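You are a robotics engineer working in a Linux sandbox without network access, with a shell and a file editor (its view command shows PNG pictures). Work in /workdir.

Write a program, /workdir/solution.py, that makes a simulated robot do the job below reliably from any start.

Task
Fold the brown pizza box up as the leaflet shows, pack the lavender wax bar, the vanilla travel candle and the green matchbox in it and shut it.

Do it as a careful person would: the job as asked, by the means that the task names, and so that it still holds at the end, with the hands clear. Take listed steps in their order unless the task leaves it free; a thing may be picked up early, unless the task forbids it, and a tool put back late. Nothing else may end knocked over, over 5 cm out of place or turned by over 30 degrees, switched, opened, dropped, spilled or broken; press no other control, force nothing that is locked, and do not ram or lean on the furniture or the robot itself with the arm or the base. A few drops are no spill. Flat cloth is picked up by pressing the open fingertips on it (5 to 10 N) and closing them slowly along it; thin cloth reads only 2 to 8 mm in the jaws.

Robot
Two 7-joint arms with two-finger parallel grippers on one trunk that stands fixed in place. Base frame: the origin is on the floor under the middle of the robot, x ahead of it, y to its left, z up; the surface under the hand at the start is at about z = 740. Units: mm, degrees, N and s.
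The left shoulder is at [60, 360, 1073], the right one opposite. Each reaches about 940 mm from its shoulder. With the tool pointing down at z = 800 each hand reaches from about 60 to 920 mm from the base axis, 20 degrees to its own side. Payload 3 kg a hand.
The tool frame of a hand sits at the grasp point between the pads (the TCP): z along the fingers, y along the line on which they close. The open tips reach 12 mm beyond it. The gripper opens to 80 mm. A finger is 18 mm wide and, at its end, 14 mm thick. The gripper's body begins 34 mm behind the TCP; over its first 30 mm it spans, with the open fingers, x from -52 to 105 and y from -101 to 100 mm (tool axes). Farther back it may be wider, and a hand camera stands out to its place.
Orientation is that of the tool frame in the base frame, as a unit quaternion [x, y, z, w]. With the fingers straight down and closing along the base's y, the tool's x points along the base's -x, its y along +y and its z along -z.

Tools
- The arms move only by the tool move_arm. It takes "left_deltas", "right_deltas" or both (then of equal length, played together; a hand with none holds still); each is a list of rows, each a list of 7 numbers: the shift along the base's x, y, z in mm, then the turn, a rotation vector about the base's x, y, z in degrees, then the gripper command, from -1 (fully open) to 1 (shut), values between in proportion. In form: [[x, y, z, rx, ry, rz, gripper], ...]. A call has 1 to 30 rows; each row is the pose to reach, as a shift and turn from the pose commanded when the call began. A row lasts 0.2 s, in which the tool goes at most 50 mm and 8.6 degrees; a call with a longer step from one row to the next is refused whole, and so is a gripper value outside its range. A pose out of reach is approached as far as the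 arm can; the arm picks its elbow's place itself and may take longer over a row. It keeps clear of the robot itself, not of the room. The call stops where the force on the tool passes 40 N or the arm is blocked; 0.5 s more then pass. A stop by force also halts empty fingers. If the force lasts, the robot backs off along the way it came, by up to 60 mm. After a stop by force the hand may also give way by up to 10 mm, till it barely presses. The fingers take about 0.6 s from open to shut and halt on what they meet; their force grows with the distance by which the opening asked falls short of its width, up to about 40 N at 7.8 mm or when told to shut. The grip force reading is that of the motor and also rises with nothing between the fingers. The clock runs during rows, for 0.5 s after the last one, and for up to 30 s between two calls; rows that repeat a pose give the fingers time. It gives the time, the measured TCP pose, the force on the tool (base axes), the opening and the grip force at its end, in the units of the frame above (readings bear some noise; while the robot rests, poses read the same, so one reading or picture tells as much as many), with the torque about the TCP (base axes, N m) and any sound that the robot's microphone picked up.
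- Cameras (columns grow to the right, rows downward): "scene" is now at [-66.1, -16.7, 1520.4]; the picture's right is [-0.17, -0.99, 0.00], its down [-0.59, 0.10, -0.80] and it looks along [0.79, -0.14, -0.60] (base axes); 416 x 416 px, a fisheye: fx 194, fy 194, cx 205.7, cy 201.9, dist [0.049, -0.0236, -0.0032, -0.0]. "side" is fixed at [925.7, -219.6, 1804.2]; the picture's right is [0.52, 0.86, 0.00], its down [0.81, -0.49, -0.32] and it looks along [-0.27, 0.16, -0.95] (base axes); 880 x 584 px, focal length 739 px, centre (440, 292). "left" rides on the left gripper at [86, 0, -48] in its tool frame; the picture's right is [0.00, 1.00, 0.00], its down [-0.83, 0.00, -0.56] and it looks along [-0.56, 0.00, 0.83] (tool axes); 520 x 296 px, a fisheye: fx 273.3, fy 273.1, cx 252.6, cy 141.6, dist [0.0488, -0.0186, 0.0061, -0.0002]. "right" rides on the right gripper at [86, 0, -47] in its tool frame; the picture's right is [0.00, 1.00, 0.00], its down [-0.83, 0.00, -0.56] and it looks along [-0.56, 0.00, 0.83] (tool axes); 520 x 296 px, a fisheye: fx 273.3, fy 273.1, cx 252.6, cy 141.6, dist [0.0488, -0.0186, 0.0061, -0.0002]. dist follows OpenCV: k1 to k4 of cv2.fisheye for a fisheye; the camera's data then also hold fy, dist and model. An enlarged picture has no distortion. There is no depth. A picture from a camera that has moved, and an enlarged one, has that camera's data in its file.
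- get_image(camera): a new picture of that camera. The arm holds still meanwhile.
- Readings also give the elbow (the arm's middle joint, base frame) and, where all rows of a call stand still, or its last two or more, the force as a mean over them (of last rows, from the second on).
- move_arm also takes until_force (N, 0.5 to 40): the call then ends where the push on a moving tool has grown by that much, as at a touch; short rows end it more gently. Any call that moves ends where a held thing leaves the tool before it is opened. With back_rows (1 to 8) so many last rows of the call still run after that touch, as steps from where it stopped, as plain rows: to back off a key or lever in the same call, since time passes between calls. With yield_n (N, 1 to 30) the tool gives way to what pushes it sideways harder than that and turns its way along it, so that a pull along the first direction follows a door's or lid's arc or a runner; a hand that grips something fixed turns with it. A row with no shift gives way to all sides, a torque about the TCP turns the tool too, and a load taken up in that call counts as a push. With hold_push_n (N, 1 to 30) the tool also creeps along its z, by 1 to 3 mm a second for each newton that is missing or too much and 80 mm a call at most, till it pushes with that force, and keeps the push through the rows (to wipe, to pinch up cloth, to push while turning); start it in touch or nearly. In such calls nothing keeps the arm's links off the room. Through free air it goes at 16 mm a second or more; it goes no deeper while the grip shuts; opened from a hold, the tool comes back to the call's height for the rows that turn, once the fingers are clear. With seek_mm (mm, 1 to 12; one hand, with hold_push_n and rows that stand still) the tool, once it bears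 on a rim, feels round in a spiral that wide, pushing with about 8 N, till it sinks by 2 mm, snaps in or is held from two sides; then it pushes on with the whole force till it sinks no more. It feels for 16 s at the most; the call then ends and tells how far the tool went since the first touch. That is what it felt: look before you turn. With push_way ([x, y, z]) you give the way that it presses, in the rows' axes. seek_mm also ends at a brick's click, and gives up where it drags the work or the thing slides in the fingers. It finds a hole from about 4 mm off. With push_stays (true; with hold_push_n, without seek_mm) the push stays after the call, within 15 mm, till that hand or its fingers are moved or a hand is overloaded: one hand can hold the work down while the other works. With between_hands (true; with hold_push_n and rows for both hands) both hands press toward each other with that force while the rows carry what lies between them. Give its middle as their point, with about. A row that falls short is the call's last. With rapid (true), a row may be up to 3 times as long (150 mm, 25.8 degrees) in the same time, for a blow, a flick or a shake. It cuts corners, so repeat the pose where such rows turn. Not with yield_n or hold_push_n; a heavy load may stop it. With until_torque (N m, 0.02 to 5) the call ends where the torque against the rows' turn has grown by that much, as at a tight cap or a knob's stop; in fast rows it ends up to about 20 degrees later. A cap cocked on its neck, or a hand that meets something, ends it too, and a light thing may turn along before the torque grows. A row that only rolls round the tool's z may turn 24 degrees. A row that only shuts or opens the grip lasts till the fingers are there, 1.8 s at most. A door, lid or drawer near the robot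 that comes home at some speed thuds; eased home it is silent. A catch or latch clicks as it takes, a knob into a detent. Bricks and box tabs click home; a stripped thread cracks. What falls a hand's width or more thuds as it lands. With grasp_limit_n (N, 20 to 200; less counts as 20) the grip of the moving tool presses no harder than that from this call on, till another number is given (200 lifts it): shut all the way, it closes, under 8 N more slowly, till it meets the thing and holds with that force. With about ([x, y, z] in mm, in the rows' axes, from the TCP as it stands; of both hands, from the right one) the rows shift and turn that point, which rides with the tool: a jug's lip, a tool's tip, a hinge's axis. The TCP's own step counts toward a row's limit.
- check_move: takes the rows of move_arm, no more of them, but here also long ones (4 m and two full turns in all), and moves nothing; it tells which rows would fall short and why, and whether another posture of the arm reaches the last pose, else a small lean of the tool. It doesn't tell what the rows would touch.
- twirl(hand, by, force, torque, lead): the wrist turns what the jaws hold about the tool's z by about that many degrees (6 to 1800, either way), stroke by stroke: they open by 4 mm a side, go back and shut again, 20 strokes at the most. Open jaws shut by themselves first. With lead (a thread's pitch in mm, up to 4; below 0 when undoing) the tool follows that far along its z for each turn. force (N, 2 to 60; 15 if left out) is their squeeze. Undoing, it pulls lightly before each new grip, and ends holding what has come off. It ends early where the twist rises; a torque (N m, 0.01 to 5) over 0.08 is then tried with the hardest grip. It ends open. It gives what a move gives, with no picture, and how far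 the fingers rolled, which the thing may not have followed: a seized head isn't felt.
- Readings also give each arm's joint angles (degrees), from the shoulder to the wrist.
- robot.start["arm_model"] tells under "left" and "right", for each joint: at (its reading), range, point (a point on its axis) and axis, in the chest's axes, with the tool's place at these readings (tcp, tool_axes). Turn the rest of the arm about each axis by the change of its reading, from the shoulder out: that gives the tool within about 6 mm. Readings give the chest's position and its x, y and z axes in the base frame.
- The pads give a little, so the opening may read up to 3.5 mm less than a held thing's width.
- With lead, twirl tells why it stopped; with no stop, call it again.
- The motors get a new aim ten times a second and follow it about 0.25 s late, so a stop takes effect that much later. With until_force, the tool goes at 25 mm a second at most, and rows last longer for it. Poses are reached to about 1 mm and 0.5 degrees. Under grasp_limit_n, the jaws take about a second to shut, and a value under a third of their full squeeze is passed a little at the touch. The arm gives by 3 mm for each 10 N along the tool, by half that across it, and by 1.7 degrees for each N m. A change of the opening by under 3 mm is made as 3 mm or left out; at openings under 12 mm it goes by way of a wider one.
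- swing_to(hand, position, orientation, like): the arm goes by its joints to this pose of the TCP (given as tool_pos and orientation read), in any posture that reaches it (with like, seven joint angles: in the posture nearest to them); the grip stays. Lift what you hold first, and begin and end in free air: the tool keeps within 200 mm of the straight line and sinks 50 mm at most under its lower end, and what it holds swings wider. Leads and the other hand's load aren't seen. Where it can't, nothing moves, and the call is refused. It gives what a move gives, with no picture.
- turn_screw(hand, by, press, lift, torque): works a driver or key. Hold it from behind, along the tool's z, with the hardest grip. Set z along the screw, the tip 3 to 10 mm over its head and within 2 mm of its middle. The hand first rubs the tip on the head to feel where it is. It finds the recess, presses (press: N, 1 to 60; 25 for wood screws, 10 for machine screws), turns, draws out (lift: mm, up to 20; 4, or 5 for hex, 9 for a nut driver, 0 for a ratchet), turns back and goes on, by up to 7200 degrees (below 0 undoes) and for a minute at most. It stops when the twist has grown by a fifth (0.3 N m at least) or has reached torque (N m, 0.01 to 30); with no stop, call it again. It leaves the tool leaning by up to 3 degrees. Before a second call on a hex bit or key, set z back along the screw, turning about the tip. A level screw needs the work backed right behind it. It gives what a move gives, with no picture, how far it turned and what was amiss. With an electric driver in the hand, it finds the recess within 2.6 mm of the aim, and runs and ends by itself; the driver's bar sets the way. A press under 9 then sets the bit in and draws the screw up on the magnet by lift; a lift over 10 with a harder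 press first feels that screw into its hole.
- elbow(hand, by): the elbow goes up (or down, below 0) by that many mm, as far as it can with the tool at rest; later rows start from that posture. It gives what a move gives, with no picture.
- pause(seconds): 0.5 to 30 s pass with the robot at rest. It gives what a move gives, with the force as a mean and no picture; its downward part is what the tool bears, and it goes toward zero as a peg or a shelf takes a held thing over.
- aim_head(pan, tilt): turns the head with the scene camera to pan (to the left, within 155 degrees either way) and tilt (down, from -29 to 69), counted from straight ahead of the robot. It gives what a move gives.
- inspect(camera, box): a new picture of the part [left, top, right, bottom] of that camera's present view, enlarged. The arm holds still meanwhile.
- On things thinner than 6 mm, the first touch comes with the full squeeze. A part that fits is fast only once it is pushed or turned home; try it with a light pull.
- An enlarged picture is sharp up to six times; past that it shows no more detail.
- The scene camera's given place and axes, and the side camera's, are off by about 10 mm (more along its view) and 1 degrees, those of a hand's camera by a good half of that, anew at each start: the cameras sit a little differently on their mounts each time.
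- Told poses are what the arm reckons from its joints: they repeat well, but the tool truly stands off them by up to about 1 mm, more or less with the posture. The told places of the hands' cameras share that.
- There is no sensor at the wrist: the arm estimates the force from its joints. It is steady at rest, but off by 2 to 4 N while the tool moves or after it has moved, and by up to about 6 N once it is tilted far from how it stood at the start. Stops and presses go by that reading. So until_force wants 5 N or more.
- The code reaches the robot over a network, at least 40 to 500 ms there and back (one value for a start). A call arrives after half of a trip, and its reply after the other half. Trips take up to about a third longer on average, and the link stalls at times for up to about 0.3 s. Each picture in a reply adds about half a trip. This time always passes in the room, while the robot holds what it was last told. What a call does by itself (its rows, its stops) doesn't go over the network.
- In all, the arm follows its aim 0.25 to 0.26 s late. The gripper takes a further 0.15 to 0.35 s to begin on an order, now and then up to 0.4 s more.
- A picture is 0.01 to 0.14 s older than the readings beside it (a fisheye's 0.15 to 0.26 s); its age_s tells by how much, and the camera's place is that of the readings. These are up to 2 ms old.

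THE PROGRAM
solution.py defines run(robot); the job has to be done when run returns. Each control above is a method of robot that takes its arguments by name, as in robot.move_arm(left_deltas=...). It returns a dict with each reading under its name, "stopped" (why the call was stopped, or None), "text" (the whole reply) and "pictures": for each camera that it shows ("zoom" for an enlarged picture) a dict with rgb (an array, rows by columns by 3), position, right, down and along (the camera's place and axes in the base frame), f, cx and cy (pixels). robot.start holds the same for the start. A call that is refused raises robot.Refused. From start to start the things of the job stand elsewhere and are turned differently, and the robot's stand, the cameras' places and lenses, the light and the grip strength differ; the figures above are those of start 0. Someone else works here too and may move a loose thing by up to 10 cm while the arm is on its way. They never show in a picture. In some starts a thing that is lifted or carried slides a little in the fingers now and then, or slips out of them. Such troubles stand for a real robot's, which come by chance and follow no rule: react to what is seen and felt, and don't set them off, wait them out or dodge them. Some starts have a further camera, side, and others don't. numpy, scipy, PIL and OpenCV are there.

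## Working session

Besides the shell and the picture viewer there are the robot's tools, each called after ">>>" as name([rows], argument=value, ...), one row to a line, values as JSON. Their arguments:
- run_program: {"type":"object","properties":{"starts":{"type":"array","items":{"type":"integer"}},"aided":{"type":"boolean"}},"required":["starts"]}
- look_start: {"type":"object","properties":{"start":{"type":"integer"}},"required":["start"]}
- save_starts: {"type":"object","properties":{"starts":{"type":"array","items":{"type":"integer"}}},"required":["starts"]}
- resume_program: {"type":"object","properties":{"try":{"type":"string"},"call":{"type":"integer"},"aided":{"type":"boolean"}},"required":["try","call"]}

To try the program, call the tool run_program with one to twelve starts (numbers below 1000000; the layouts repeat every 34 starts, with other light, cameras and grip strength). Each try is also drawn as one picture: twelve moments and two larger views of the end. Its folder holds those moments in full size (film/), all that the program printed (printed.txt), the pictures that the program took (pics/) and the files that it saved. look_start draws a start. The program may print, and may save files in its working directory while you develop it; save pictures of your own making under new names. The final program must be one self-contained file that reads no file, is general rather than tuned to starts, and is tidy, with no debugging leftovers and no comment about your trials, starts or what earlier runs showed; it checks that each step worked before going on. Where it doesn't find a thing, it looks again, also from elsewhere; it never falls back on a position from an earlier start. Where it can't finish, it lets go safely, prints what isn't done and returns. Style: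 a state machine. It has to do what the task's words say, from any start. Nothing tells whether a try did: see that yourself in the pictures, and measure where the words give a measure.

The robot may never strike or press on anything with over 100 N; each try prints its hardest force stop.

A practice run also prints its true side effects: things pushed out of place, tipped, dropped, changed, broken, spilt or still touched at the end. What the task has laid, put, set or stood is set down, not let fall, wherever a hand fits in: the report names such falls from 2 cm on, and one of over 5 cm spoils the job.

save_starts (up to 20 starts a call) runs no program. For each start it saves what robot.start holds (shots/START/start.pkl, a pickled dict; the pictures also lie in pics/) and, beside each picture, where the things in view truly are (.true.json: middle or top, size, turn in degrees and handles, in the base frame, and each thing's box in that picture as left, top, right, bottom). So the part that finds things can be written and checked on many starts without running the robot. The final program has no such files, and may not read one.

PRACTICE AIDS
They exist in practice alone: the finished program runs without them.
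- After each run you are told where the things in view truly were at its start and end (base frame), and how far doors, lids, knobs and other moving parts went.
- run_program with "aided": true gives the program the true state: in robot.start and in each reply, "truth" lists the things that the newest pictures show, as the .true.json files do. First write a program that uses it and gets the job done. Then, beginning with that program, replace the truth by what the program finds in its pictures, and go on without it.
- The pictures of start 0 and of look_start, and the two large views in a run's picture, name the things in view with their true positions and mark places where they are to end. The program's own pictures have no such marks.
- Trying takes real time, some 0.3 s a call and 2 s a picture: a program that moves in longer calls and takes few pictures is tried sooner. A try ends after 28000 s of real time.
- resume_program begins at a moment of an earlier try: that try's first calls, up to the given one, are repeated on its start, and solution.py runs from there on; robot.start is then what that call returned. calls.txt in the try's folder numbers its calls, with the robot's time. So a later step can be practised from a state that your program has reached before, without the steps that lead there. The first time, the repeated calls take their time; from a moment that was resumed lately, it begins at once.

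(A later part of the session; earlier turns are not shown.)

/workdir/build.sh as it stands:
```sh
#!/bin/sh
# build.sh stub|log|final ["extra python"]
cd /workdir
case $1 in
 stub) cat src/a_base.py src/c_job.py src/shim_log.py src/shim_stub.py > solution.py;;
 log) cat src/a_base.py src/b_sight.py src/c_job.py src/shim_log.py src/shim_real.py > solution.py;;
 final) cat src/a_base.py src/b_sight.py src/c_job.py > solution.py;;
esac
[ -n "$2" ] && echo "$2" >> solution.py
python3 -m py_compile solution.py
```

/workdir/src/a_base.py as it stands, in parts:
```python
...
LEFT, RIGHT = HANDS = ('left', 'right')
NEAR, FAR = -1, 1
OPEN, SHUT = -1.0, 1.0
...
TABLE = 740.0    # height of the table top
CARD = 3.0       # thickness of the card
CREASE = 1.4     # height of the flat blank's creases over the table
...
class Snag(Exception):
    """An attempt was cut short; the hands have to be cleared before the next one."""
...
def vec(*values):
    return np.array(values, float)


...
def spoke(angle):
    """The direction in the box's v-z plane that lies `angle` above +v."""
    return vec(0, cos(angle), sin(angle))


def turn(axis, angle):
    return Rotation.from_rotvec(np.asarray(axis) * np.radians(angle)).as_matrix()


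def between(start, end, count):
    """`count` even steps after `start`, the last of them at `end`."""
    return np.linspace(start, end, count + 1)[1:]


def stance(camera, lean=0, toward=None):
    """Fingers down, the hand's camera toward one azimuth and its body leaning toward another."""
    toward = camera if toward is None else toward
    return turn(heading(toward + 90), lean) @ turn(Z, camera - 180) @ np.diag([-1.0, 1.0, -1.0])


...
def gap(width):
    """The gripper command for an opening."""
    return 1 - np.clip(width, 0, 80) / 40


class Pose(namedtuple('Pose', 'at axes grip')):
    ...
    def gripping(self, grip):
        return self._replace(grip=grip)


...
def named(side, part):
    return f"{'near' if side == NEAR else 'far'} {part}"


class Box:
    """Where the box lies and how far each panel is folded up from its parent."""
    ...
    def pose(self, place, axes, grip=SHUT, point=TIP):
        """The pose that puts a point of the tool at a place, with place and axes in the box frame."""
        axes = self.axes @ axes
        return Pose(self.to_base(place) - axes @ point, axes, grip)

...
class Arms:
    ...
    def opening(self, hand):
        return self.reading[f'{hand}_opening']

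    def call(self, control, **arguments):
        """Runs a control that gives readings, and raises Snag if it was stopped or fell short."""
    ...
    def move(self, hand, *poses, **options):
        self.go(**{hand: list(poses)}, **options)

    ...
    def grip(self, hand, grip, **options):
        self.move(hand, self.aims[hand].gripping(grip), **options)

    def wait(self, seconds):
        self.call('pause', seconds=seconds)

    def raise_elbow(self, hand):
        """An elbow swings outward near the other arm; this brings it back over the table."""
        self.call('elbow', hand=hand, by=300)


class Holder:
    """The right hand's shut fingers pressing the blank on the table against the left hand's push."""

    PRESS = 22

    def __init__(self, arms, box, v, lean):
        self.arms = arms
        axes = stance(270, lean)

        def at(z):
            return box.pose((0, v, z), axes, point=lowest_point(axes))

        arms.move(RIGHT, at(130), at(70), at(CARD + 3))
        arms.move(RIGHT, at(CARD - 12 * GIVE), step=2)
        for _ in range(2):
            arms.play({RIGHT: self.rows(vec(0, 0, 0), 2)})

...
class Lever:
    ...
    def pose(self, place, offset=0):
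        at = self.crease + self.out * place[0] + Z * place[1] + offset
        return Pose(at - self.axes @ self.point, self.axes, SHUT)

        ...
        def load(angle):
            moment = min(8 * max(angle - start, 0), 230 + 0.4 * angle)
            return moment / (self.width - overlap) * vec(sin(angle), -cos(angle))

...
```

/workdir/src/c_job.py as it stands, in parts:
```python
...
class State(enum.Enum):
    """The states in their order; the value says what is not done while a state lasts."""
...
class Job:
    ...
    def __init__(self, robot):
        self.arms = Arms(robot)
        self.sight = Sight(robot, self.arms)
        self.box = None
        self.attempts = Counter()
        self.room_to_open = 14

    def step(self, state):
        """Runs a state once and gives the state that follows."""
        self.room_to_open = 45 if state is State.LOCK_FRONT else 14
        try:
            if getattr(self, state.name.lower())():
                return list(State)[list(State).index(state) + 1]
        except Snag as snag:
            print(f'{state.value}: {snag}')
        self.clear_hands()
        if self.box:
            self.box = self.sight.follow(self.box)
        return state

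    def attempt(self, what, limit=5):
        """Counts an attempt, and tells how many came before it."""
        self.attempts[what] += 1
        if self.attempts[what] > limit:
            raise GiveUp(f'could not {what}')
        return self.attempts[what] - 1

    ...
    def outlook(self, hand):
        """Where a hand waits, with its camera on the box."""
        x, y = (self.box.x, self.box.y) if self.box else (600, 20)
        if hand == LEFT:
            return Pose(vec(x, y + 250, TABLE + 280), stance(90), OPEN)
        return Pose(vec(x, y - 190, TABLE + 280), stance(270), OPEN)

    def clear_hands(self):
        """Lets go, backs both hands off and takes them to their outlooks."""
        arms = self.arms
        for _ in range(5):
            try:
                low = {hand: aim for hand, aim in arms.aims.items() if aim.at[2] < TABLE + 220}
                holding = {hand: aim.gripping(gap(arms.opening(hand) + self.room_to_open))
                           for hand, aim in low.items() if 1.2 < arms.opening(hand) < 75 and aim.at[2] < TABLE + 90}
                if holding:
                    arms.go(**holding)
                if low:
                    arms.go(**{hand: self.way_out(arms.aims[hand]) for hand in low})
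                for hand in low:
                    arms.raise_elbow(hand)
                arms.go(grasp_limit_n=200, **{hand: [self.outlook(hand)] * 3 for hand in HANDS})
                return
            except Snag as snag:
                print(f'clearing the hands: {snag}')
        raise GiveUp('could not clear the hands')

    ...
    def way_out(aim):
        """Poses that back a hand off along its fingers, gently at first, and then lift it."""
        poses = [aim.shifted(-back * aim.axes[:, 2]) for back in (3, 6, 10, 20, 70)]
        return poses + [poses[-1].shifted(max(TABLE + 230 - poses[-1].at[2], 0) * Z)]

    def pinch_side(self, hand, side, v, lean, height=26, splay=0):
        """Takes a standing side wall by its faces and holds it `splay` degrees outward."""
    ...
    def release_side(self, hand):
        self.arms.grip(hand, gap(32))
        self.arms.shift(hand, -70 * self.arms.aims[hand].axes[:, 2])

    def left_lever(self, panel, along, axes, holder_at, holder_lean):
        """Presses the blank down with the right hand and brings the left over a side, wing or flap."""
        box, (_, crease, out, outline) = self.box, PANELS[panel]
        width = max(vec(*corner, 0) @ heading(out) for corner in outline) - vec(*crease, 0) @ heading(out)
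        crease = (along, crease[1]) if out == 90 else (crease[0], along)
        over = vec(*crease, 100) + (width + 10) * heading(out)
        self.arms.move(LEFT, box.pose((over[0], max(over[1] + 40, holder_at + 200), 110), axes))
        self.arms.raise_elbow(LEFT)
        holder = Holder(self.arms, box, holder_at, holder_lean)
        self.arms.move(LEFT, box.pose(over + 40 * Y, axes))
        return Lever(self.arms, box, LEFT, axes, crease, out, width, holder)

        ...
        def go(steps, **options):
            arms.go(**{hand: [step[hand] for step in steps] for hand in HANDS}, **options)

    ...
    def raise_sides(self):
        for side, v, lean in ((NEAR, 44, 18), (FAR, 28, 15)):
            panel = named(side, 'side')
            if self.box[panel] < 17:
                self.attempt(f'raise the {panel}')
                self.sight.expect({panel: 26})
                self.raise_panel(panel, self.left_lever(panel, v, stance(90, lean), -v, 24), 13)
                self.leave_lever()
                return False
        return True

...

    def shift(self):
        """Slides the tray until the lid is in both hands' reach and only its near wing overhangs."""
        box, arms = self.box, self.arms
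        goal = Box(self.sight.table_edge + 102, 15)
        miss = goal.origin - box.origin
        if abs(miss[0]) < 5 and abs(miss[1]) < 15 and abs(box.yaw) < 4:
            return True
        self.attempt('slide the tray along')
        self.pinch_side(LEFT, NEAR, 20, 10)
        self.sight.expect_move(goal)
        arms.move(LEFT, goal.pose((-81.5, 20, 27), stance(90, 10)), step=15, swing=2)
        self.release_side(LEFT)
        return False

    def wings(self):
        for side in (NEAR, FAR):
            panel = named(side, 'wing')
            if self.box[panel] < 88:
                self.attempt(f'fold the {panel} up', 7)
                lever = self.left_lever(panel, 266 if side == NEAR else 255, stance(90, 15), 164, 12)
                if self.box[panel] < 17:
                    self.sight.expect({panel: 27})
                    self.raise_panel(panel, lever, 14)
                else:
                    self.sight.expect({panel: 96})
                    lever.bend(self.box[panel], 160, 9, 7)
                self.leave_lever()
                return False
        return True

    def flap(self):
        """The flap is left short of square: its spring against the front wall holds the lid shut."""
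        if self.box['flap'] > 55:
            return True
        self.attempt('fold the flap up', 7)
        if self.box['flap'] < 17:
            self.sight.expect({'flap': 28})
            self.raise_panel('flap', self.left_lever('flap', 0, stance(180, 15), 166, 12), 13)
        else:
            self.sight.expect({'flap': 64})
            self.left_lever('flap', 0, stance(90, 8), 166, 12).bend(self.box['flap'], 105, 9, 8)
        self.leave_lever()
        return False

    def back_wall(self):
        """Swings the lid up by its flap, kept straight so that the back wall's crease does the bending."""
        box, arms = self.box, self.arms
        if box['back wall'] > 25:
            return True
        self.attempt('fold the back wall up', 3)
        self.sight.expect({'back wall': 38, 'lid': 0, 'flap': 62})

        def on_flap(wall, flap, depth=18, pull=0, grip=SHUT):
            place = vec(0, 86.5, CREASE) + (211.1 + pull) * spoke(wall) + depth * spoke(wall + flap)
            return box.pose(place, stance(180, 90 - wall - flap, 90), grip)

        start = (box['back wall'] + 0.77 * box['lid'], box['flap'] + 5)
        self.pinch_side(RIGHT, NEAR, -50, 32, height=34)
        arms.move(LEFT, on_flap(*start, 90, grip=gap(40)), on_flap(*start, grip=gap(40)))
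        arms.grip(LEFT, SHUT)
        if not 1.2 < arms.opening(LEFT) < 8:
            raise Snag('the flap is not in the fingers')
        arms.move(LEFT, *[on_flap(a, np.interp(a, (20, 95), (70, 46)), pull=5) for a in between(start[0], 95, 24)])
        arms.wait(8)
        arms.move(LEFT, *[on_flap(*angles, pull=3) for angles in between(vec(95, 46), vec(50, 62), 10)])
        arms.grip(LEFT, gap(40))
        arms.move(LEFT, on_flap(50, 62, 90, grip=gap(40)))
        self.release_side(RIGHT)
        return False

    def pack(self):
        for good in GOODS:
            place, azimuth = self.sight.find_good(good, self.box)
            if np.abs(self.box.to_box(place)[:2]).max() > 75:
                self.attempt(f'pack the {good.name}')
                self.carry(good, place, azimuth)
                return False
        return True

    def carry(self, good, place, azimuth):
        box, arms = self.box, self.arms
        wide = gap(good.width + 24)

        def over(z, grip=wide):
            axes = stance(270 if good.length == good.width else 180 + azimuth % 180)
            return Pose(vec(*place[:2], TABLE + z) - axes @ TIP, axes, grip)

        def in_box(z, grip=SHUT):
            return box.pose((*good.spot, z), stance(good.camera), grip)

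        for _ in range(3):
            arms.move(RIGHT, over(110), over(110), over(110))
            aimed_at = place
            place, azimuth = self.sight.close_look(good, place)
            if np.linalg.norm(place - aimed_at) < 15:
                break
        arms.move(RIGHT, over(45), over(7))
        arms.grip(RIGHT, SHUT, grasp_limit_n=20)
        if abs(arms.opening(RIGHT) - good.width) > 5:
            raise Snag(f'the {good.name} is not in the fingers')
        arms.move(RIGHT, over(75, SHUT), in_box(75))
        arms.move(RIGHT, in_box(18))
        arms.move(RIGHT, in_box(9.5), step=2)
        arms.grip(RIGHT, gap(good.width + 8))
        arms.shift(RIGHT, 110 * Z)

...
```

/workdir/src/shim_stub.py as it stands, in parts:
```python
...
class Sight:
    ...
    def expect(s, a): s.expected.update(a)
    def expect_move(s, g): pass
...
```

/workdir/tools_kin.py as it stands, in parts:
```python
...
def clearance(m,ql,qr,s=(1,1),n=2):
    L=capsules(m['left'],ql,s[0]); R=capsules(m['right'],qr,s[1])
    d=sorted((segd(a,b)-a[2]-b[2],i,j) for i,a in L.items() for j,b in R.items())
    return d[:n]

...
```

```bash
cd /workdir
python3 - <<'E'
p='src/a_base.py'; s=open(p).read()
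s=s.replace('''        self.call('elbow', hand=hand, by=300)
''','''        self.call('elbow', hand=hand, by=300)

    def spread_right_elbow(self):
        """Lowers the right elbow outward, which turns that forearm away from the left wrist."""
        before = self.reading['right_elbow'][1]
        self.call('elbow', hand=RIGHT, by=-35)
        if self.reading['right_elbow'][1] > before:
            self.raise_elbow(RIGHT)
''')
s=s.replace('''        arms.move(RIGHT, at(130), at(70), at(CARD + 3))
''','''        arms.move(RIGHT, at(130))
        arms.spread_right_elbow()
        arms.move(RIGHT, at(70), at(CARD + 3))
''')
open(p,'w').write(s)

p='src/c_job.py'; s=open(p).read()
s=s.replace("((NEAR, 44, 18), (FAR, 28, 15))","((NEAR, 44, 23), (FAR, 28, 15))")
s=s.replace('''                lever = self.left_lever(panel, 266 if side == NEAR else 255, stance(90, 15), 164, 12)
''','''                lever = self.left_lever(panel, v, stance(90, lean), 164, 12)
''')
s=s.replace('''    def wings(self):
        for side in (NEAR, FAR):
            panel = named(side, 'wing')
            if self.box[panel] < 88:
''','''    def wings(self):
        for side, v, lean in ((NEAR, 266, 21), (FAR, 255, 15)):
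            panel = named(side, 'wing')
            if self.box[panel] < 88:
                if not self.slide_tray(102, 15, 3):
                    return False
''')
s=s.replace('''        self.attempt('fold the flap up', 7)
''','''        if not self.slide_tray(102, 15, 4):
            return False
        self.attempt('fold the flap up', 7)
''')
old=s[s.index("    def shift(self):"):s.index("    def wings(self):")]
s=s.replace(old,'''    def shift(self):
        """Slides the tray until the lid is in both hands' reach and only its near wing overhangs."""
        return self.slide_tray(102, 15)

''')
s=s.replace('''    def left_lever(self,''','''    def slide_tray(self, behind_edge, y, slack=1):
        """Tells whether the tray stands square at a place, and otherwise slides it there."""
        box, goal = self.box, Box(self.sight.table_edge + behind_edge, y)
        miss = goal.origin - box.origin
        if abs(miss[0]) < 6 * slack and abs(miss[1]) < 10 * slack and abs(box.yaw) < 3 + slack:
            return True
        self.attempt('slide the tray along', 12)
        self.pinch_side(LEFT, NEAR, 20, 10)
        self.sight.expect_move(goal)
        self.arms.move(LEFT, goal.pose((-81.5, 20, 27), stance(90, 10)), step=15, swing=2)
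        self.release_side(LEFT)
        return False

    def left_lever(self,''')
old=s[s.index("        self.attempt('fold the back wall up', 3)"):s.index("    def pack(self):")]
s=s.replace(old,'''        if not self.slide_tray(116, 50, 1.5):
            return False
        self.attempt('fold the back wall up', 3)
        self.sight.expect({'back wall': 38, 'lid': 0, 'flap': 62})

        def on_flap(wall, lid, flap, depth=18, pull=0, grip=SHUT):
            """The left hand on the flap, slanted away from the robot to keep off the right wrist."""
            slope = wall + lid + flap
            place = vec(0, 86.5, CREASE) + 48.2 * spoke(wall) + (162.9 + pull) * spoke(wall + lid) + depth * spoke(slope)
            return box.pose(place, turn(X, slope - 90) @ stance(180, 18, 0), grip)

        start, top, end = vec(box['back wall'], box['lid'], box['flap'] + 3), vec(92, 0, 46), vec(50, 0, 62)
        self.pinch_side(RIGHT, NEAR, -50, 32, height=34)
        arms.spread_right_elbow()
        arms.move(LEFT, on_flap(*start, 90, grip=gap(40)), on_flap(*start, grip=gap(40)))
        arms.grip(LEFT, SHUT)
        if not 1.2 < arms.opening(LEFT) < 8:
            raise Snag('the flap is not in the fingers')
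        straight = vec(max(20, start[0] + start[1]), 0, 70)
        arms.move(LEFT, *[on_flap(*angles, pull=5) for angles in (*between(start, straight, 5), *between(straight, top, 19))])
        arms.wait(8)
        arms.move(LEFT, *[on_flap(*angles, pull=3) for angles in between(top, end, 10)])
        arms.grip(LEFT, gap(40))
        arms.move(LEFT, on_flap(*end, 90, grip=gap(40)))
        self.release_side(RIGHT)
        return False

''')
old=s[s.index("                low = {hand: aim for hand"):s.index("                for hand in low:")]
s=s.replace(old,'''                busy = [hand for hand in HANDS
                        if np.linalg.norm(arms.aims[hand].at - self.outlook(hand).at) > 30 and arms.opening(hand) < 75
                        or arms.aims[hand].at[2] < TABLE + 220]
                holding = {hand: arms.aims[hand].gripping(gap(arms.opening(hand) + self.room_to_open))
                           for hand in busy if arms.opening(hand) > 1.2 and arms.aims[hand].grip > gap(arms.opening(hand) + 3)}
                if holding:
                    arms.go(**holding)
                if busy:
                    arms.go(**{hand: self.way_out(arms.aims[hand]) for hand in busy})
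''').replace("for hand in low:","for hand in busy:")
s=s.replace("self.room_to_open = 45 if state is State.LOCK_FRONT else 14","self.room_to_open = {State.LOCK_FRONT: 45, State.PACK: 10}.get(state, 30)")
s=s.replace("self.room_to_open = 14","self.room_to_open = 30")
open(p,'w').write(s)
E
./build.sh stub; sed -n '/def clear_hands/,/def pinch_side/p' src/c_job.py
python3 - <<'E'
import pickle,numpy as np,sys
sys.argv=['x']; from tools_kin import *
exec(open('src/a_base.py').read())
m=pickle.load(open('shots/0/start.pkl','rb'))['arm_model']
r=pickle.load(open(f'runs/065_start2/log.pkl','rb'))[486]
for edge in (440,500,560):
  box=Box(edge+116,50)
  for tilt in (0,18,28):
    def on_flap(wall, lid, flap, depth=18, pull=0):
        slope = wall + lid + flap
        place = vec(0, 86.5, CREASE) + 48.2 * spoke(wall) + (162.9 + pull) * spoke(wall + lid) + depth * spoke(slope)
        return box.pose(place, turn(X, slope - 90) @ stance(180, tilt, 0))
    P=box.pose((-81.5,-50,34),stance(270,32)); o=f'{edge} tilt {tilt}: '
    for sl,sr in ((-30,10),(-30,30)):
      b=ik(m['right'],r['right_joint angles'],P.at,P.axes,sr); L=on_flap(92,0,46,pull=5)
      a=ik(m['left'],r['left_joint angles'],L.at,L.axes,sl); c=clearance(m,a[0],b[0],(-1,1),1)[0]
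      o+=f' [{sl},{sr}] {c[1]}-{c[2]} {c[0]:.0f} cost {a[1]:.0f} lim {a[2]:.0f},{b[2]:.0f} ey {fk(m["right"],b[0])[0][3][1]:.0f}'
    L=on_flap(0,0,65); a=ik(m['left'],r['left_joint angles'],L.at,L.axes,-10); print(o,'| start',round(a[1]),round(a[2]))
E
```

```text
    def clear_hands(self):
        """Lets go, backs both hands off and takes them to their outlooks."""
        arms = self.arms
        for _ in range(5):
            try:
                busy = [hand for hand in HANDS
                        if np.linalg.norm(arms.aims[hand].at - self.outlook(hand).at) > 30 and arms.opening(hand) < 75
                        or arms.aims[hand].at[2] < TABLE + 220]
                holding = {hand: arms.aims[hand].gripping(gap(arms.opening(hand) + self.room_to_open))
                           for hand in busy if arms.opening(hand) > 1.2 and arms.aims[hand].grip > gap(arms.opening(hand) + 3)}
                if holding:
                    arms.go(**holding)
                if busy:
                    arms.go(**{hand: self.way_out(arms.aims[hand]) for hand in busy})
                for hand in busy:
                    arms.raise_elbow(hand)
                arms.go(grasp_limit_n=200, **{hand: [self.outlook(hand)] * 3 for hand in HANDS})
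                return
            except Snag as snag:
                print(f'clearing the hands: {snag}')
        raise GiveUp('could not clear the hands')

    @staticmethod
    def way_out(aim):
        """Poses that back a hand off along its fingers, gently at first, and then lift it."""
        poses = [aim.shifted(-back * aim.axes[:, 2]) for back in (3, 6, 10, 20, 70)]
        return poses + [poses[-1].shifted(max(TABLE + 230 - poses[-1].at[2], 0) * Z)]

    def pinch_side(self, hand, side, v, lean, height=26, splay=0):
440 tilt 0:  [-30,10] plate-plate -34 cost 0 lim 55,46 ey -252 [-30,30] plate-plate 20 cost 0 lim 55,32 ey -341 | start 0 42
440 tilt 18:  [-30,10] cam-plate 8 cost 0 lim 54,46 ey -252 [-30,30] plate-plate 59 cost 0 lim 54,32 ey -341 | start 0 55
440 tilt 28:  [-30,10] cam-plate 14 cost 0 lim 49,46 ey -252 [-30,30] cam-plate 77 cost 0 lim 49,32 ey -341 | start 0 59
500 tilt 0:  [-30,10] plate-plate -30 cost 0 lim 56,52 ey -257 [-30,30] plate-plate 44 cost 0 lim 56,39 ey -354 | start 0 53
500 tilt 18:  [-30,10] plate-plate 18 cost 0 lim 46,52 ey -257 [-30,30] hand-hand 76 cost 0 lim 46,39 ey -354 | start 0 57
500 tilt 28:  [-30,10] plate-plate 31 cost 0 lim 35,52 ey -257 [-30,30] hand-hand 78 cost 0 lim 35,39 ey -354 | start 0 51
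560 tilt 0:  [-30,10] plate-plate -21 cost 0 lim 48,56 ey -261 [-30,30] plate-plate 41 cost 0 lim 48,46 ey -352 | start 0 57
560 tilt 18:  [-30,10] plate-plate -4 cost 37 lim 21,56 ey -261 [-30,30] plate-l6b 60 cost 37 lim 21,46 ey -352 | start 0 49
560 tilt 28:  [-30,10] plate-plate 14 cost 661 lim 21,56 ey -261 [-30,30] plate-l6b 76 cost 661 lim 21,46 ey -352 | start 0 42
```

```bash
cd /workdir; python3 - <<'E'
p='src/c_job.py'; s=open(p).read()
s=s.replace('''                busy = [hand for hand in HANDS
                        if np.linalg.norm(arms.aims[hand].at - self.outlook(hand).at) > 30 and arms.opening(hand) < 75
                        or arms.aims[hand].at[2] < TABLE + 220]
''','''                busy = [hand for hand in HANDS if arms.aims[hand].at[2] < TABLE + 220 or arms.opening(hand) < 75]
''')
s=s.replace("stance(180, 18, 0)","stance(180, 11, 0)").replace("self.slide_tray(116, 50, 1.5)","self.slide_tray(112, 50, 1.5)")
s=s.replace("arms.move(RIGHT, over(75, SHUT), in_box(75))","arms.move(RIGHT, over(68, SHUT), in_box(68))")
open(p,'w').write(s)
E
./build.sh stub
```

```text
(no output)
```

>>> run_program(starts=[14,1,19,23,3,16], aided=true)

```text
start 14: the program ran to its end; ended at 861 s after 569 calls; force stops 0; side effects: none; picture: runs/067_start14/film.png
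truly, at the start (base frame, mm): brown pizza box middle [626.0, 77.0, 741.0], turned -4.0 degrees; lavender wax bar middle [763.0, -246.0, 749.0], turned 107.0 degrees; brown pizza box inside top [626.0, 79.0, 743.0], turned -4.0 degrees; vanilla travel candle middle [553.0, -214.0, 751.0], turned -6.0 degrees; green matchbox middle [684.0, -372.0, 748.0], turned 16.0 degrees; brown pizza box left side middle [520.0, 85.0, 741.0], turned to 0.0 degrees (shut 90.0, open 0.0); brown pizza box left front ear middle [512.0, -27.0, 741.0], turned to -0.0 degrees (shut 90.0, open 0.0); brown pizza box left back ear middle [528.0, 195.0, 741.0], turned to 0.0 degrees (shut 90.0, open 0.0); brown pizza box front wall middle [618.0, -33.0, 741.0], turned to -0.0 degrees (shut 90.0, open 0.0); brown pizza box back wall middle [634.0, 188.0, 741.0], turned to -0.0 degrees (shut 90.0, open 0.0); brown pizza box wall top middle [616.0, -61.0, 741.0], turned to -0.0 degrees (shut 90.0, open 0.0); brown pizza box inner wall middle [614.0, -87.0, 741.0], turned to 0.0 degrees (shut 90.0, open 0.0); brown pizza box left lid wing middle [546.0, 303.0, 741.0], turned to 0.0 degrees (shut 90.0, open 0.0); brown pizza box right side middle [731.0, 70.0, 741.0], turned to 0.0 degrees (shut 90.0, open 0.0); brown pizza box lid middle [641.0, 293.0, 741.0], turned to 0.0 degrees (shut 90.0, open 0.0); brown pizza box right front ear middle [723.0, -43.0, 741.0], turned to -0.0 degrees (shut 90.0, open 0.0)
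truly, at the end (base frame, mm): brown pizza box middle [567.0, 42.0, 741.0], turned 0.0 degrees; lavender wax bar middle [763.0, -246.0, 749.0], turned 107.0 degrees; brown pizza box inside top [567.0, 44.0, 743.0], turned 0.0 degrees; vanilla travel candle middle [553.0, -214.0, 751.0], turned -6.0 degrees; green matchbox middle [684.0, -372.0, 748.0], turned 16.0 degrees; brown pizza box wall top middle [567.0, -42.0, 790.0], turned to 88.5 degrees (shut 90.0, open 0.0); brown pizza box left front ear middle [514.0, -41.0, 766.0], turned to 89.6 degrees (shut 90.0, open 0.0); brown pizza box front wall middle [567.0, -45.0, 766.0], turned to 89.4 degrees (shut 90.0, open 0.0); brown pizza box inner wall middle [567.0, -38.0, 766.0], turned to 90.7 degrees (shut 90.0, open 0.0); brown pizza box left side middle [485.0, 42.0, 766.0], turned to 89.6 degrees (shut 90.0, open 0.0); brown pizza box right front ear middle [619.0, -42.0, 766.0], turned to 89.6 degrees (shut 90.0, open 0.0); brown pizza box left back ear middle [513.0, 127.0, 766.0], turned to 86.9 degrees (shut 90.0, open 0.0); brown pizza box right side middle [649.0, 42.0, 766.0], turned to 89.1 degrees (shut 90.0, open 0.0); brown pizza box right back ear middle [622.0, 127.0, 766.0], turned to 86.5 degrees (shut 90.0, open 0.0); brown pizza box back wall middle [568.0, 152.0, 747.0], turned to 13.7 degrees (shut 90.0, open 0.0); brown pizza box right lid wing middle [643.0, 234.0, 816.0], turned to 96.6 degrees (shut 90.0, open 0.0)
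truly, parts that move: brown pizza box left side turns from 90 (shut) to 0 (open) degrees: 0 at the start, -0.2 to 128.8 on the way, 89.6 at the end; brown pizza box left front ear turns from 90 (shut) to 0 (open) degrees: -0 at the start, -0 to 148.4 on the way, 89.6 at the end; brown pizza box left back ear turns from 90 (shut) to 0 (open) degrees: 0 at the start, 0 to 149.5 on the way, 86.9 at the end; brown pizza box front wall turns from 90 (shut) to 0 (open) degrees: -0 at the start, -0.2 to 90.6 on the way, 89.4 at the end; brown pizza box back wall turns from 90 (shut) to 0 (open) degrees: -0 at the start, -0.6 to 13.7 on the way, 13.7 at the end; brown pizza box wall top turns from 90 (shut) to 0 (open) degrees: -0 at the start, -0.1 to 98.5 on the way, 88.5 at the end; brown pizza box inner wall turns from 90 (shut) to 0 (open) degrees: 0 at the start, 0 to 107.8 on the way, 90.7 at the end; brown pizza box left lid wing turns from 90 (shut) to 0 (open) degrees: 0 at the start, 0 to 160.2 on the way, 94.8 at the end
folding the back wall up: out of reach
clearing the hands: out of reach
clearing the hands: out of reach
clearing the hands: stopped in row 4 (left hand): the arm was blocked (arm near the other arm)
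clearing the hands: out of reach
clearing the hands: out of reach
Stopped: could not clear the hands. Not done: folding the back wall up, packing the goods, shutting the lid
clearing the hands: out of reach
clearing the hands: out of reach
clearing the hands: out of reach
clearing the hands: out of reach
clearing the hands: out of reach

start 1: the program ran to its end; ended at 933 s after 597 calls; force stops 0; side effects: none; picture: runs/067_start1/film.png
truly, at the start (base frame, mm): brown pizza box middle [711.0, -51.0, 741.0], turned -14.0 degrees; lavender wax bar middle [745.0, -297.0, 749.0], turned -176.0 degrees; brown pizza box inside top [712.0, -49.0, 743.0], turned -14.0 degrees; vanilla travel candle middle [749.0, -413.0, 751.0], turned -53.0 degrees; green matchbox middle [620.0, -385.0, 748.0], turned -12.0 degrees; brown pizza box left back ear middle [636.0, 82.0, 741.0], turned to 0.0 degrees (shut 90.0, open 0.0); brown pizza box left side middle [609.0, -25.0, 741.0], turned to 0.0 degrees (shut 90.0, open 0.0); brown pizza box left lid wing middle [672.0, 185.0, 741.0], turned to 0.0 degrees (shut 90.0, open 0.0); brown pizza box back wall middle [738.0, 56.0, 741.0], turned to -0.0 degrees (shut 90.0, open 0.0); brown pizza box lid middle [764.0, 159.0, 741.0], turned to 0.0 degrees (shut 90.0, open 0.0); brown pizza box left front ear middle [581.0, -134.0, 741.0], turned to -0.0 degrees (shut 90.0, open 0.0); brown pizza box inner wall middle [671.0, -211.0, 741.0], turned to 0.0 degrees (shut 90.0, open 0.0); brown pizza box wall top middle [677.0, -185.0, 741.0], turned to -0.0 degrees (shut 90.0, open 0.0); brown pizza box lid flap middle [789.0, 257.0, 741.0], turned to 0.0 degrees (shut 90.0, open 0.0); brown pizza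 box front wall middle [684.0, -158.0, 741.0], turned to -0.0 degrees (shut 90.0, open 0.0); brown pizza box right back ear middle [840.0, 30.0, 741.0], turned to 0.0 degrees (shut 90.0, open 0.0)
truly, at the end (base frame, mm): brown pizza box middle [668.0, 56.0, 741.0], turned 0.0 degrees; lavender wax bar middle [745.0, -297.0, 749.0], turned -176.0 degrees; brown pizza box inside top [668.0, 57.0, 743.0], turned 0.0 degrees; vanilla travel candle middle [749.0, -413.0, 751.0], turned -53.0 degrees; green matchbox middle [620.0, -385.0, 748.0], turned -12.0 degrees; brown pizza box lid flap middle [669.0, 303.0, 888.0], turned to 55.8 degrees (shut 90.0, open 0.0); brown pizza box lid middle [669.0, 247.0, 813.0], turned to 25.0 degrees (shut 90.0, open 0.0); brown pizza box right lid wing middle [743.0, 236.0, 828.0], turned to 97.3 degrees (shut 90.0, open 0.0); brown pizza box left lid wing middle [593.0, 237.0, 828.0], turned to 94.3 degrees (shut 90.0, open 0.0); brown pizza box wall top middle [667.0, -28.0, 790.0], turned to 88.3 degrees (shut 90.0, open 0.0); brown pizza box front wall middle [667.0, -31.0, 766.0], turned to 89.4 degrees (shut 90.0, open 0.0); brown pizza box inner wall middle [667.0, -24.0, 766.0], turned to 90.8 degrees (shut 90.0, open 0.0); brown pizza box right front ear middle [720.0, -28.0, 766.0], turned to 89.6 degrees (shut 90.0, open 0.0); brown pizza box left front ear middle [615.0, -27.0, 766.0], turned to 89.6 degrees (shut 90.0, open 0.0); brown pizza box back wall middle [668.0, 165.0, 749.0], turned to 18.4 degrees (shut 90.0, open 0.0); brown pizza box right back ear middle [723.0, 140.0, 766.0], turned to 86.2 degrees (shut 90.0, open 0.0)
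truly, parts that move: brown pizza box left back ear turns from 90 (shut) to 0 (open) degrees: 0 at the start, 0 to 147.9 on the way, 86.5 at the end; brown pizza box left side turns from 90 (shut) to 0 (open) degrees: 0 at the start, -0.2 to 128.4 on the way, 89.7 at the end; brown pizza box left lid wing turns from 90 (shut) to 0 (open) degrees: 0 at the start, 0 to 159.6 on the way, 94.3 at the end; brown pizza box back wall turns from 90 (shut) to 0 (open) degrees: -0 at the start, -0.4 to 18.4 on the way, 18.4 at the end; brown pizza box lid turns from 90 (shut) to 0 (open) degrees: 0 at the start, -0.1 to 68.5 on the way, 25 at the end; brown pizza box left front ear turns from 90 (shut) to 0 (open) degrees: -0 at the start, -0 to 150.2 on the way, 89.6 at the end; brown pizza box inner wall turns from 90 (shut) to 0 (open) degrees: 0 at the start, 0 to 109.8 on the way, 90.8 at the end; brown pizza box wall top turns from 90 (shut) to 0 (open) degrees: -0 at the start, -0.3 to 97.9 on the way, 88.3 at the end
Stopped: could not fold the back wall up. Not done: folding the back wall up, packing the goods, shutting the lid

start 19: the program ran to its end; ended at 971 s after 647 calls; force stops 0; side effects: none; picture: runs/067_start19/film.png
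truly, at the start (base frame, mm): brown pizza box middle [641.0, 71.0, 741.0], turned 2.0 degrees; lavender wax bar middle [651.0, -299.0, 749.0], turned 6.0 degrees; brown pizza box inside top [641.0, 73.0, 743.0], turned 2.0 degrees; vanilla travel candle middle [660.0, -177.0, 751.0], turned 107.0 degrees; green matchbox middle [517.0, -181.0, 748.0], turned 11.0 degrees; brown pizza box left back ear middle [531.0, 177.0, 741.0], turned to 0.0 degrees (shut 90.0, open 0.0); brown pizza box left side middle [535.0, 67.0, 741.0], turned to 0.0 degrees (shut 90.0, open 0.0); brown pizza box back wall middle [637.0, 182.0, 741.0], turned to -0.0 degrees (shut 90.0, open 0.0); brown pizza box left lid wing middle [537.0, 287.0, 741.0], turned to 0.0 degrees (shut 90.0, open 0.0); brown pizza box lid middle [632.0, 287.0, 741.0], turned to 0.0 degrees (shut 90.0, open 0.0); brown pizza box right back ear middle [742.0, 186.0, 741.0], turned to 0.0 degrees (shut 90.0, open 0.0); brown pizza box left front ear middle [540.0, -45.0, 741.0], turned to -0.0 degrees (shut 90.0, open 0.0); brown pizza box right lid wing middle [728.0, 294.0, 741.0], turned to 0.0 degrees (shut 90.0, open 0.0); brown pizza box lid flap middle [628.0, 388.0, 741.0], turned to 0.0 degrees (shut 90.0, open 0.0); brown pizza box right side middle [747.0, 76.0, 741.0], turned to 0.0 degrees (shut 90.0, open 0.0); brown pizza box front wall middle [645.0, -39.0, 741.0], turned to -0.0 degrees (shut 90.0, open 0.0)
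truly, at the end (base frame, mm): brown pizza box middle [566.0, 47.0, 741.0], turned -2.0 degrees; lavender wax bar middle [597.0, 54.0, 752.0], turned 88.0 degrees; brown pizza box inside top [566.0, 49.0, 743.0], turned -2.0 degrees; vanilla travel candle middle [534.0, 24.0, 754.0], turned 15.0 degrees; green matchbox middle [535.0, 86.0, 751.0], turned 87.0 degrees; brown pizza box wall top middle [563.0, -36.0, 790.0], turned to 88.6 degrees (shut 90.0, open 0.0); brown pizza box front wall middle [563.0, -39.0, 766.0], turned to 89.4 degrees (shut 90.0, open 0.0); brown pizza box inner wall middle [563.0, -32.0, 766.0], turned to 90.6 degrees (shut 90.0, open 0.0); brown pizza box right front ear middle [615.0, -38.0, 766.0], turned to 89.6 degrees (shut 90.0, open 0.0); brown pizza box lid flap middle [563.0, -28.0, 765.0], turned to 86.5 degrees (shut 90.0, open 0.0); brown pizza box left front ear middle [510.0, -34.0, 766.0], turned to 89.6 degrees (shut 90.0, open 0.0); brown pizza box back wall middle [570.0, 135.0, 766.0], turned to 88.4 degrees (shut 90.0, open 0.0); brown pizza box lid middle [566.0, 54.0, 787.0], turned to 93.4 degrees (shut 90.0, open 0.0); brown pizza box left back ear middle [515.0, 133.0, 766.0], turned to 89.5 degrees (shut 90.0, open 0.0); brown pizza box right back ear middle [624.0, 129.0, 766.0], turned to 89.6 degrees (shut 90.0, open 0.0); brown pizza box right lid wing middle [641.0, 48.0, 768.0], turned to 95.5 degrees (shut 90.0, open 0.0)
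truly, parts that move: brown pizza box left back ear turns from 90 (shut) to 0 (open) degrees: 0 at the start, 0 to 150.9 on the way, 89.5 at the end; brown pizza box left side turns from 90 (shut) to 0 (open) degrees: 0 at the start, 0 to 128.2 on the way, 89.4 at the end; brown pizza box back wall turns from 90 (shut) to 0 (open) degrees: -0 at the start, -0.1 to 90.5 on the way, 88.4 at the end; brown pizza box left lid wing turns from 90 (shut) to 0 (open) degrees: 0 at the start, 0 to 159.2 on the way, 94.1 at the end; brown pizza box lid turns from 90 (shut) to 0 (open) degrees: 0 at the start, -0.8 to 93.4 on the way, 93.4 at the end; brown pizza box right back ear turns from 90 (shut) to 0 (open) degrees: 0 at the start, -4.2 to 148.2 on the way, 89.6 at the end; brown pizza box left front ear turns from 90 (shut) to 0 (open) degrees: -0 at the start, -0 to 145.5 on the way, 89.6 at the end; brown pizza box right lid wing turns from 90 (shut) to 0 (open) degrees: 0 at the start, 0 to 161.4 on the way, 95.5 at the end
The box is folded, packed and shut.

start 23: the program ran to its end; ended at 858 s after 558 calls; force stops 0; side effects: none; picture: runs/067_start23/film.png
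truly, at the start (base frame, mm): brown pizza box middle [654.0, 27.0, 741.0], turned -13.0 degrees; lavender wax bar middle [662.0, -213.0, 749.0], turned 6.0 degrees; brown pizza box inside top [654.0, 29.0, 743.0], turned -13.0 degrees; vanilla travel candle middle [637.0, -302.0, 751.0], turned -129.0 degrees; green matchbox middle [809.0, -205.0, 748.0], turned 58.0 degrees; brown pizza box left lid wing middle [608.0, 262.0, 741.0], turned to 0.0 degrees (shut 90.0, open 0.0); brown pizza box left back ear middle [575.0, 158.0, 741.0], turned to 0.0 degrees (shut 90.0, open 0.0); brown pizza box lid middle [701.0, 238.0, 741.0], turned to 0.0 degrees (shut 90.0, open 0.0); brown pizza box back wall middle [678.0, 135.0, 741.0], turned to -0.0 degrees (shut 90.0, open 0.0); brown pizza box inner wall middle [618.0, -134.0, 741.0], turned to 0.0 degrees (shut 90.0, open 0.0); brown pizza box lid flap middle [723.0, 337.0, 741.0], turned to 0.0 degrees (shut 90.0, open 0.0); brown pizza box wall top middle [623.0, -108.0, 741.0], turned to -0.0 degrees (shut 90.0, open 0.0); brown pizza box left side middle [550.0, 50.0, 741.0], turned to 0.0 degrees (shut 90.0, open 0.0); brown pizza box right lid wing middle [795.0, 220.0, 741.0], turned to 0.0 degrees (shut 90.0, open 0.0); brown pizza box left front ear middle [526.0, -60.0, 741.0], turned to -0.0 degrees (shut 90.0, open 0.0); brown pizza box right back ear middle [781.0, 111.0, 741.0], turned to 0.0 degrees (shut 90.0, open 0.0)
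truly, at the end (base frame, mm): brown pizza box middle [618.0, 57.0, 741.0], turned 0.0 degrees; lavender wax bar middle [662.0, -213.0, 749.0], turned 6.0 degrees; brown pizza box inside top [618.0, 58.0, 743.0], turned 0.0 degrees; vanilla travel candle middle [637.0, -302.0, 751.0], turned -129.0 degrees; green matchbox middle [809.0, -205.0, 748.0], turned 58.0 degrees; brown pizza box lid flap middle [618.0, 289.0, 899.0], turned to 55.7 degrees (shut 90.0, open 0.0); brown pizza box wall top middle [617.0, -27.0, 790.0], turned to 88.9 degrees (shut 90.0, open 0.0); brown pizza box left front ear middle [565.0, -27.0, 766.0], turned to 89.6 degrees (shut 90.0, open 0.0); brown pizza box front wall middle [617.0, -30.0, 766.0], turned to 89.4 degrees (shut 90.0, open 0.0); brown pizza box inner wall middle [617.0, -23.0, 766.0], turned to 90.2 degrees (shut 90.0, open 0.0); brown pizza box left side middle [536.0, 57.0, 766.0], turned to 89.7 degrees (shut 90.0, open 0.0); brown pizza box right lid wing middle [693.0, 229.0, 833.0], turned to 96.5 degrees (shut 90.0, open 0.0); brown pizza box lid middle [618.0, 242.0, 818.0], turned to 32.1 degrees (shut 90.0, open 0.0); brown pizza box left lid wing middle [542.0, 230.0, 833.0], turned to 94.2 degrees (shut 90.0, open 0.0); brown pizza box right front ear middle [670.0, -27.0, 766.0], turned to 89.6 degrees (shut 90.0, open 0.0); brown pizza box left back ear middle [563.0, 142.0, 766.0], turned to 86.0 degrees (shut 90.0, open 0.0)
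truly, parts that move: brown pizza box left lid wing turns from 90 (shut) to 0 (open) degrees: 0 at the start, 0 to 159.4 on the way, 94.2 at the end; brown pizza box left back ear turns from 90 (shut) to 0 (open) degrees: 0 at the start, 0 to 147.8 on the way, 86 at the end; brown pizza box lid turns from 90 (shut) to 0 (open) degrees: 0 at the start, -0.1 to 73.5 on the way, 32.1 at the end; brown pizza box back wall turns from 90 (shut) to 0 (open) degrees: -0 at the start, -0.4 to 6.7 on the way, 6.7 at the end; brown pizza box inner wall turns from 90 (shut) to 0 (open) degrees: 0 at the start, 0 to 107.9 on the way, 90.2 at the end; brown pizza box lid flap turns from 90 (shut) to 0 (open) degrees: 0 at the start, -0.1 to 108.3 on the way, 55.7 at the end; brown pizza box wall top turns from 90 (shut) to 0 (open) degrees: -0 at the start, -0.3 to 98.2 on the way, 88.9 at the end; brown pizza box left side turns from 90 (shut) to 0 (open) degrees: 0 at the start, -0.1 to 129.5 on the way, 89.7 at the end
clearing the hands: stopped in row 7 (right hand): the arm was blocked (forearm on something outside)
clearing the hands: stopped in row 3 (right hand): the arm was blocked (forearm on something outside)
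clearing the hands: stopped in row 3 (right hand): the arm was blocked (forearm on something outside)
clearing the hands: stopped in row 3 (right hand): the arm was blocked (forearm on something outside)
clearing the hands: stopped in row 3 (right hand): the arm was blocked (forearm on something outside)
Stopped: could not clear the hands. Not done: folding the back wall up, packing the goods, shutting the lid
clearing the hands: stopped in row 3 (right hand): the arm was blocked
clearing the hands: stopped in row 6 (right hand): the arm was blocked (forearm on something outside)
clearing the hands: stopped in row 3 (right hand): the arm was blocked (forearm on something outside)
clearing the hands: stopped in row 3 (right hand): the arm was blocked (forearm on something outside)
clearing the hands: stopped in row 6 (right hand): the arm was blocked (forearm on something outside)

start 3: the program ran to its end; ended at 880 s after 563 calls; force stops 0; side effects: none; picture: runs/067_start3/film.png
truly, at the start (base frame, mm): brown pizza box middle [606.0, -73.0, 741.0], turned -8.0 degrees; lavender wax bar middle [649.0, -343.0, 749.0], turned 108.0 degrees; brown pizza box inside top [607.0, -72.0, 743.0], turned -8.0 degrees; vanilla travel candle middle [523.0, -347.0, 751.0], turned 48.0 degrees; green matchbox middle [779.0, -101.0, 748.0], turned 96.0 degrees; brown pizza box left back ear middle [516.0, 50.0, 741.0], turned to 0.0 degrees (shut 90.0, open 0.0); brown pizza box left lid wing middle [541.0, 157.0, 741.0], turned to 0.0 degrees (shut 90.0, open 0.0); brown pizza box left side middle [502.0, -59.0, 741.0], turned to 0.0 degrees (shut 90.0, open 0.0); brown pizza box back wall middle [621.0, 36.0, 741.0], turned to -0.0 degrees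 (shut 90.0, open 0.0); brown pizza box lid middle [635.0, 141.0, 741.0], turned to 0.0 degrees (shut 90.0, open 0.0); brown pizza box inner wall middle [585.0, -237.0, 741.0], turned to 0.0 degrees (shut 90.0, open 0.0); brown pizza box wall top middle [588.0, -210.0, 741.0], turned to -0.0 degrees (shut 90.0, open 0.0); brown pizza box front wall middle [592.0, -183.0, 741.0], turned to -0.0 degrees (shut 90.0, open 0.0); brown pizza box lid flap middle [648.0, 241.0, 741.0], turned to 0.0 degrees (shut 90.0, open 0.0); brown pizza box left front ear middle [487.0, -171.0, 741.0], turned to -0.0 degrees (shut 90.0, open 0.0); brown pizza box right front ear middle [696.0, -199.0, 741.0], turned to -0.0 degrees (shut 90.0, open 0.0)
truly, at the end (base frame, mm): brown pizza box middle [565.0, -13.0, 741.0], turned -1.0 degrees; lavender wax bar middle [649.0, -343.0, 749.0], turned 108.0 degrees; brown pizza box inside top [565.0, -12.0, 743.0], turned -1.0 degrees; vanilla travel candle middle [523.0, -347.0, 751.0], turned 48.0 degrees; green matchbox middle [779.0, -101.0, 748.0], turned 96.0 degrees; brown pizza box wall top middle [564.0, -97.0, 790.0], turned to 88.5 degrees (shut 90.0, open 0.0); brown pizza box left front ear middle [512.0, -96.0, 766.0], turned to 89.6 degrees (shut 90.0, open 0.0); brown pizza box left side middle [484.0, -12.0, 766.0], turned to 89.7 degrees (shut 90.0, open 0.0); brown pizza box inner wall middle [564.0, -93.0, 766.0], turned to 90.7 degrees (shut 90.0, open 0.0); brown pizza box front wall middle [564.0, -100.0, 766.0], turned to 89.4 degrees (shut 90.0, open 0.0); brown pizza box left back ear middle [512.0, 72.0, 766.0], turned to 86.2 degrees (shut 90.0, open 0.0); brown pizza box right front ear middle [617.0, -98.0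, 766.0], turned to 89.6 degrees (shut 90.0, open 0.0); brown pizza box right side middle [647.0, -15.0, 766.0], turned to 89.1 degrees (shut 90.0, open 0.0); brown pizza box right back ear middle [621.0, 71.0, 766.0], turned to 86.7 degrees (shut 90.0, open 0.0); brown pizza box back wall middle [567.0, 96.0, 748.0], turned to 16.4 degrees (shut 90.0, open 0.0); brown pizza box left lid wing middle [492.0, 176.0, 821.0], turned to 95.0 degrees (shut 90.0, open 0.0)
truly, parts that move: brown pizza box left back ear turns from 90 (shut) to 0 (open) degrees: 0 at the start, 0 to 148.1 on the way, 86.2 at the end; brown pizza box left lid wing turns from 90 (shut) to 0 (open) degrees: 0 at the start, 0 to 160.7 on the way, 95 at the end; brown pizza box left side turns from 90 (shut) to 0 (open) degrees: 0 at the start, -0.1 to 128 on the way, 89.7 at the end; brown pizza box back wall turns from 90 (shut) to 0 (open) degrees: -0 at the start, -0.2 to 16.4 on the way, 16.4 at the end; brown pizza box lid turns from 90 (shut) to 0 (open) degrees: 0 at the start, 0 to 53.7 on the way, 39.2 at the end; brown pizza box inner wall turns from 90 (shut) to 0 (open) degrees: 0 at the start, 0 to 109.9 on the way, 90.7 at the end; brown pizza box wall top turns from 90 (shut) to 0 (open) degrees: -0 at the start, -0.3 to 98.4 on the way, 88.5 at the end; brown pizza box front wall turns from 90 (shut) to 0 (open) degrees: -0 at the start, -0.2 to 90.6 on the way, 89.4 at the end
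folding the back wall up: out of reach
clearing the hands: out of reach
clearing the hands: out of reach
clearing the hands: stopped in row 5 (left hand): the arm was blocked (arm near the other arm)
clearing the hands: out of reach
clearing the hands: out of reach
Stopped: could not clear the hands. Not done: folding the back wall up, packing the goods, shutting the lid
clearing the hands: out of reach
clearing the hands: out of reach
clearing the hands: out of reach
clearing the hands: out of reach
clearing the hands: out of reach

start 16: the program ran to its end; ended at 981 s after 667 calls; force stops 0; side effects: none; picture: runs/067_start16/film.png
truly, at the start (base frame, mm): brown pizza box middle [604.0, -11.0, 741.0], turned -22.0 degrees; lavender wax bar middle [643.0, -356.0, 749.0], turned 13.0 degrees; brown pizza box inside top [604.0, -10.0, 743.0], turned -22.0 degrees; vanilla travel candle middle [710.0, -248.0, 751.0], turned -172.0 degrees; green matchbox middle [765.0, -158.0, 748.0], turned 114.0 degrees; brown pizza box inner wall middle [541.0, -164.0, 741.0], turned to 0.0 degrees (shut 90.0, open 0.0); brown pizza box left back ear middle [548.0, 131.0, 741.0], turned to 0.0 degrees (shut 90.0, open 0.0); brown pizza box back wall middle [646.0, 91.0, 741.0], turned to -0.0 degrees (shut 90.0, open 0.0); brown pizza box wall top middle [551.0, -139.0, 741.0], turned to -0.0 degrees (shut 90.0, open 0.0); brown pizza box left lid wing middle [599.0, 228.0, 741.0], turned to 0.0 degrees (shut 90.0, open 0.0); brown pizza box lid middle [686.0, 188.0, 741.0], turned to 0.0 degrees (shut 90.0, open 0.0); brown pizza box left side middle [506.0, 29.0, 741.0], turned to 0.0 degrees (shut 90.0, open 0.0); brown pizza box front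 wall middle [562.0, -114.0, 741.0], turned to -0.0 degrees (shut 90.0, open 0.0); brown pizza box right front ear middle [659.0, -156.0, 741.0], turned to -0.0 degrees (shut 90.0, open 0.0); brown pizza box right back ear middle [743.0, 50.0, 741.0], turned to 0.0 degrees (shut 90.0, open 0.0); brown pizza box left front ear middle [463.0, -75.0, 741.0], turned to -0.0 degrees (shut 90.0, open 0.0)
truly, at the end (base frame, mm): brown pizza box middle [555.0, 50.0, 741.0], turned -2.0 degrees; lavender wax bar middle [585.0, 61.0, 752.0], turned 88.0 degrees; brown pizza box inside top [555.0, 52.0, 743.0], turned -2.0 degrees; vanilla travel candle middle [518.0, 30.0, 754.0], turned 97.0 degrees; green matchbox middle [522.0, 90.0, 751.0], turned 88.0 degrees; brown pizza box wall top middle [552.0, -33.0, 790.0], turned to 88.1 degrees (shut 90.0, open 0.0); brown pizza box front wall middle [552.0, -37.0, 766.0], turned to 89.4 degrees (shut 90.0, open 0.0); brown pizza box inner wall middle [552.0, -29.0, 766.0], turned to 91.0 degrees (shut 90.0, open 0.0); brown pizza box right front ear middle [604.0, -35.0, 766.0], turned to 89.6 degrees (shut 90.0, open 0.0); brown pizza box lid flap middle [552.0, -25.0, 765.0], turned to 85.6 degrees (shut 90.0, open 0.0); brown pizza box left front ear middle [499.0, -31.0, 766.0], turned to 89.6 degrees (shut 90.0, open 0.0); brown pizza box back wall middle [557.0, 138.0, 766.0], turned to 87.5 degrees (shut 90.0, open 0.0); brown pizza box lid middle [555.0, 57.0, 787.0], turned to 94.1 degrees (shut 90.0, open 0.0); brown pizza box left back ear middle [503.0, 135.0, 766.0], turned to 89.4 degrees (shut 90.0, open 0.0); brown pizza box right back ear middle [612.0, 132.0, 766.0], turned to 89.5 degrees (shut 90.0,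 open 0.0); brown pizza box right lid wing middle [630.0, 52.0, 769.0], turned to 94.4 degrees (shut 90.0, open 0.0)
truly, parts that move: brown pizza box inner wall turns from 90 (shut) to 0 (open) degrees: 0 at the start, 0 to 109.6 on the way, 91 at the end; brown pizza box left back ear turns from 90 (shut) to 0 (open) degrees: 0 at the start, 0 to 147.3 on the way, 89.4 at the end; brown pizza box back wall turns from 90 (shut) to 0 (open) degrees: -0 at the start, -0.3 to 89.4 on the way, 87.5 at the end; brown pizza box wall top turns from 90 (shut) to 0 (open) degrees: -0 at the start, -0.1 to 98.1 on the way, 88.1 at the end; brown pizza box left lid wing turns from 90 (shut) to 0 (open) degrees: 0 at the start, 0 to 160.7 on the way, 94.8 at the end; brown pizza box lid turns from 90 (shut) to 0 (open) degrees: 0 at the start, 0 to 94.1 on the way, 94.1 at the end; brown pizza box left side turns from 90 (shut) to 0 (open) degrees: 0 at the start, -0.2 to 128.5 on the way, 89.5 at the end; brown pizza box front wall turns from 90 (shut) to 0 (open) degrees: -0 at the start, -0.1 to 90.5 on the way, 89.4 at the end
folding the lid's wings up: stopped in row 4 (right hand): the arm was blocked (hand on something outside)
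folding the lid's wings up: stopped in row 4 (right hand): the arm was blocked (hand on the other arm)
The box is folded, packed and shut.
```

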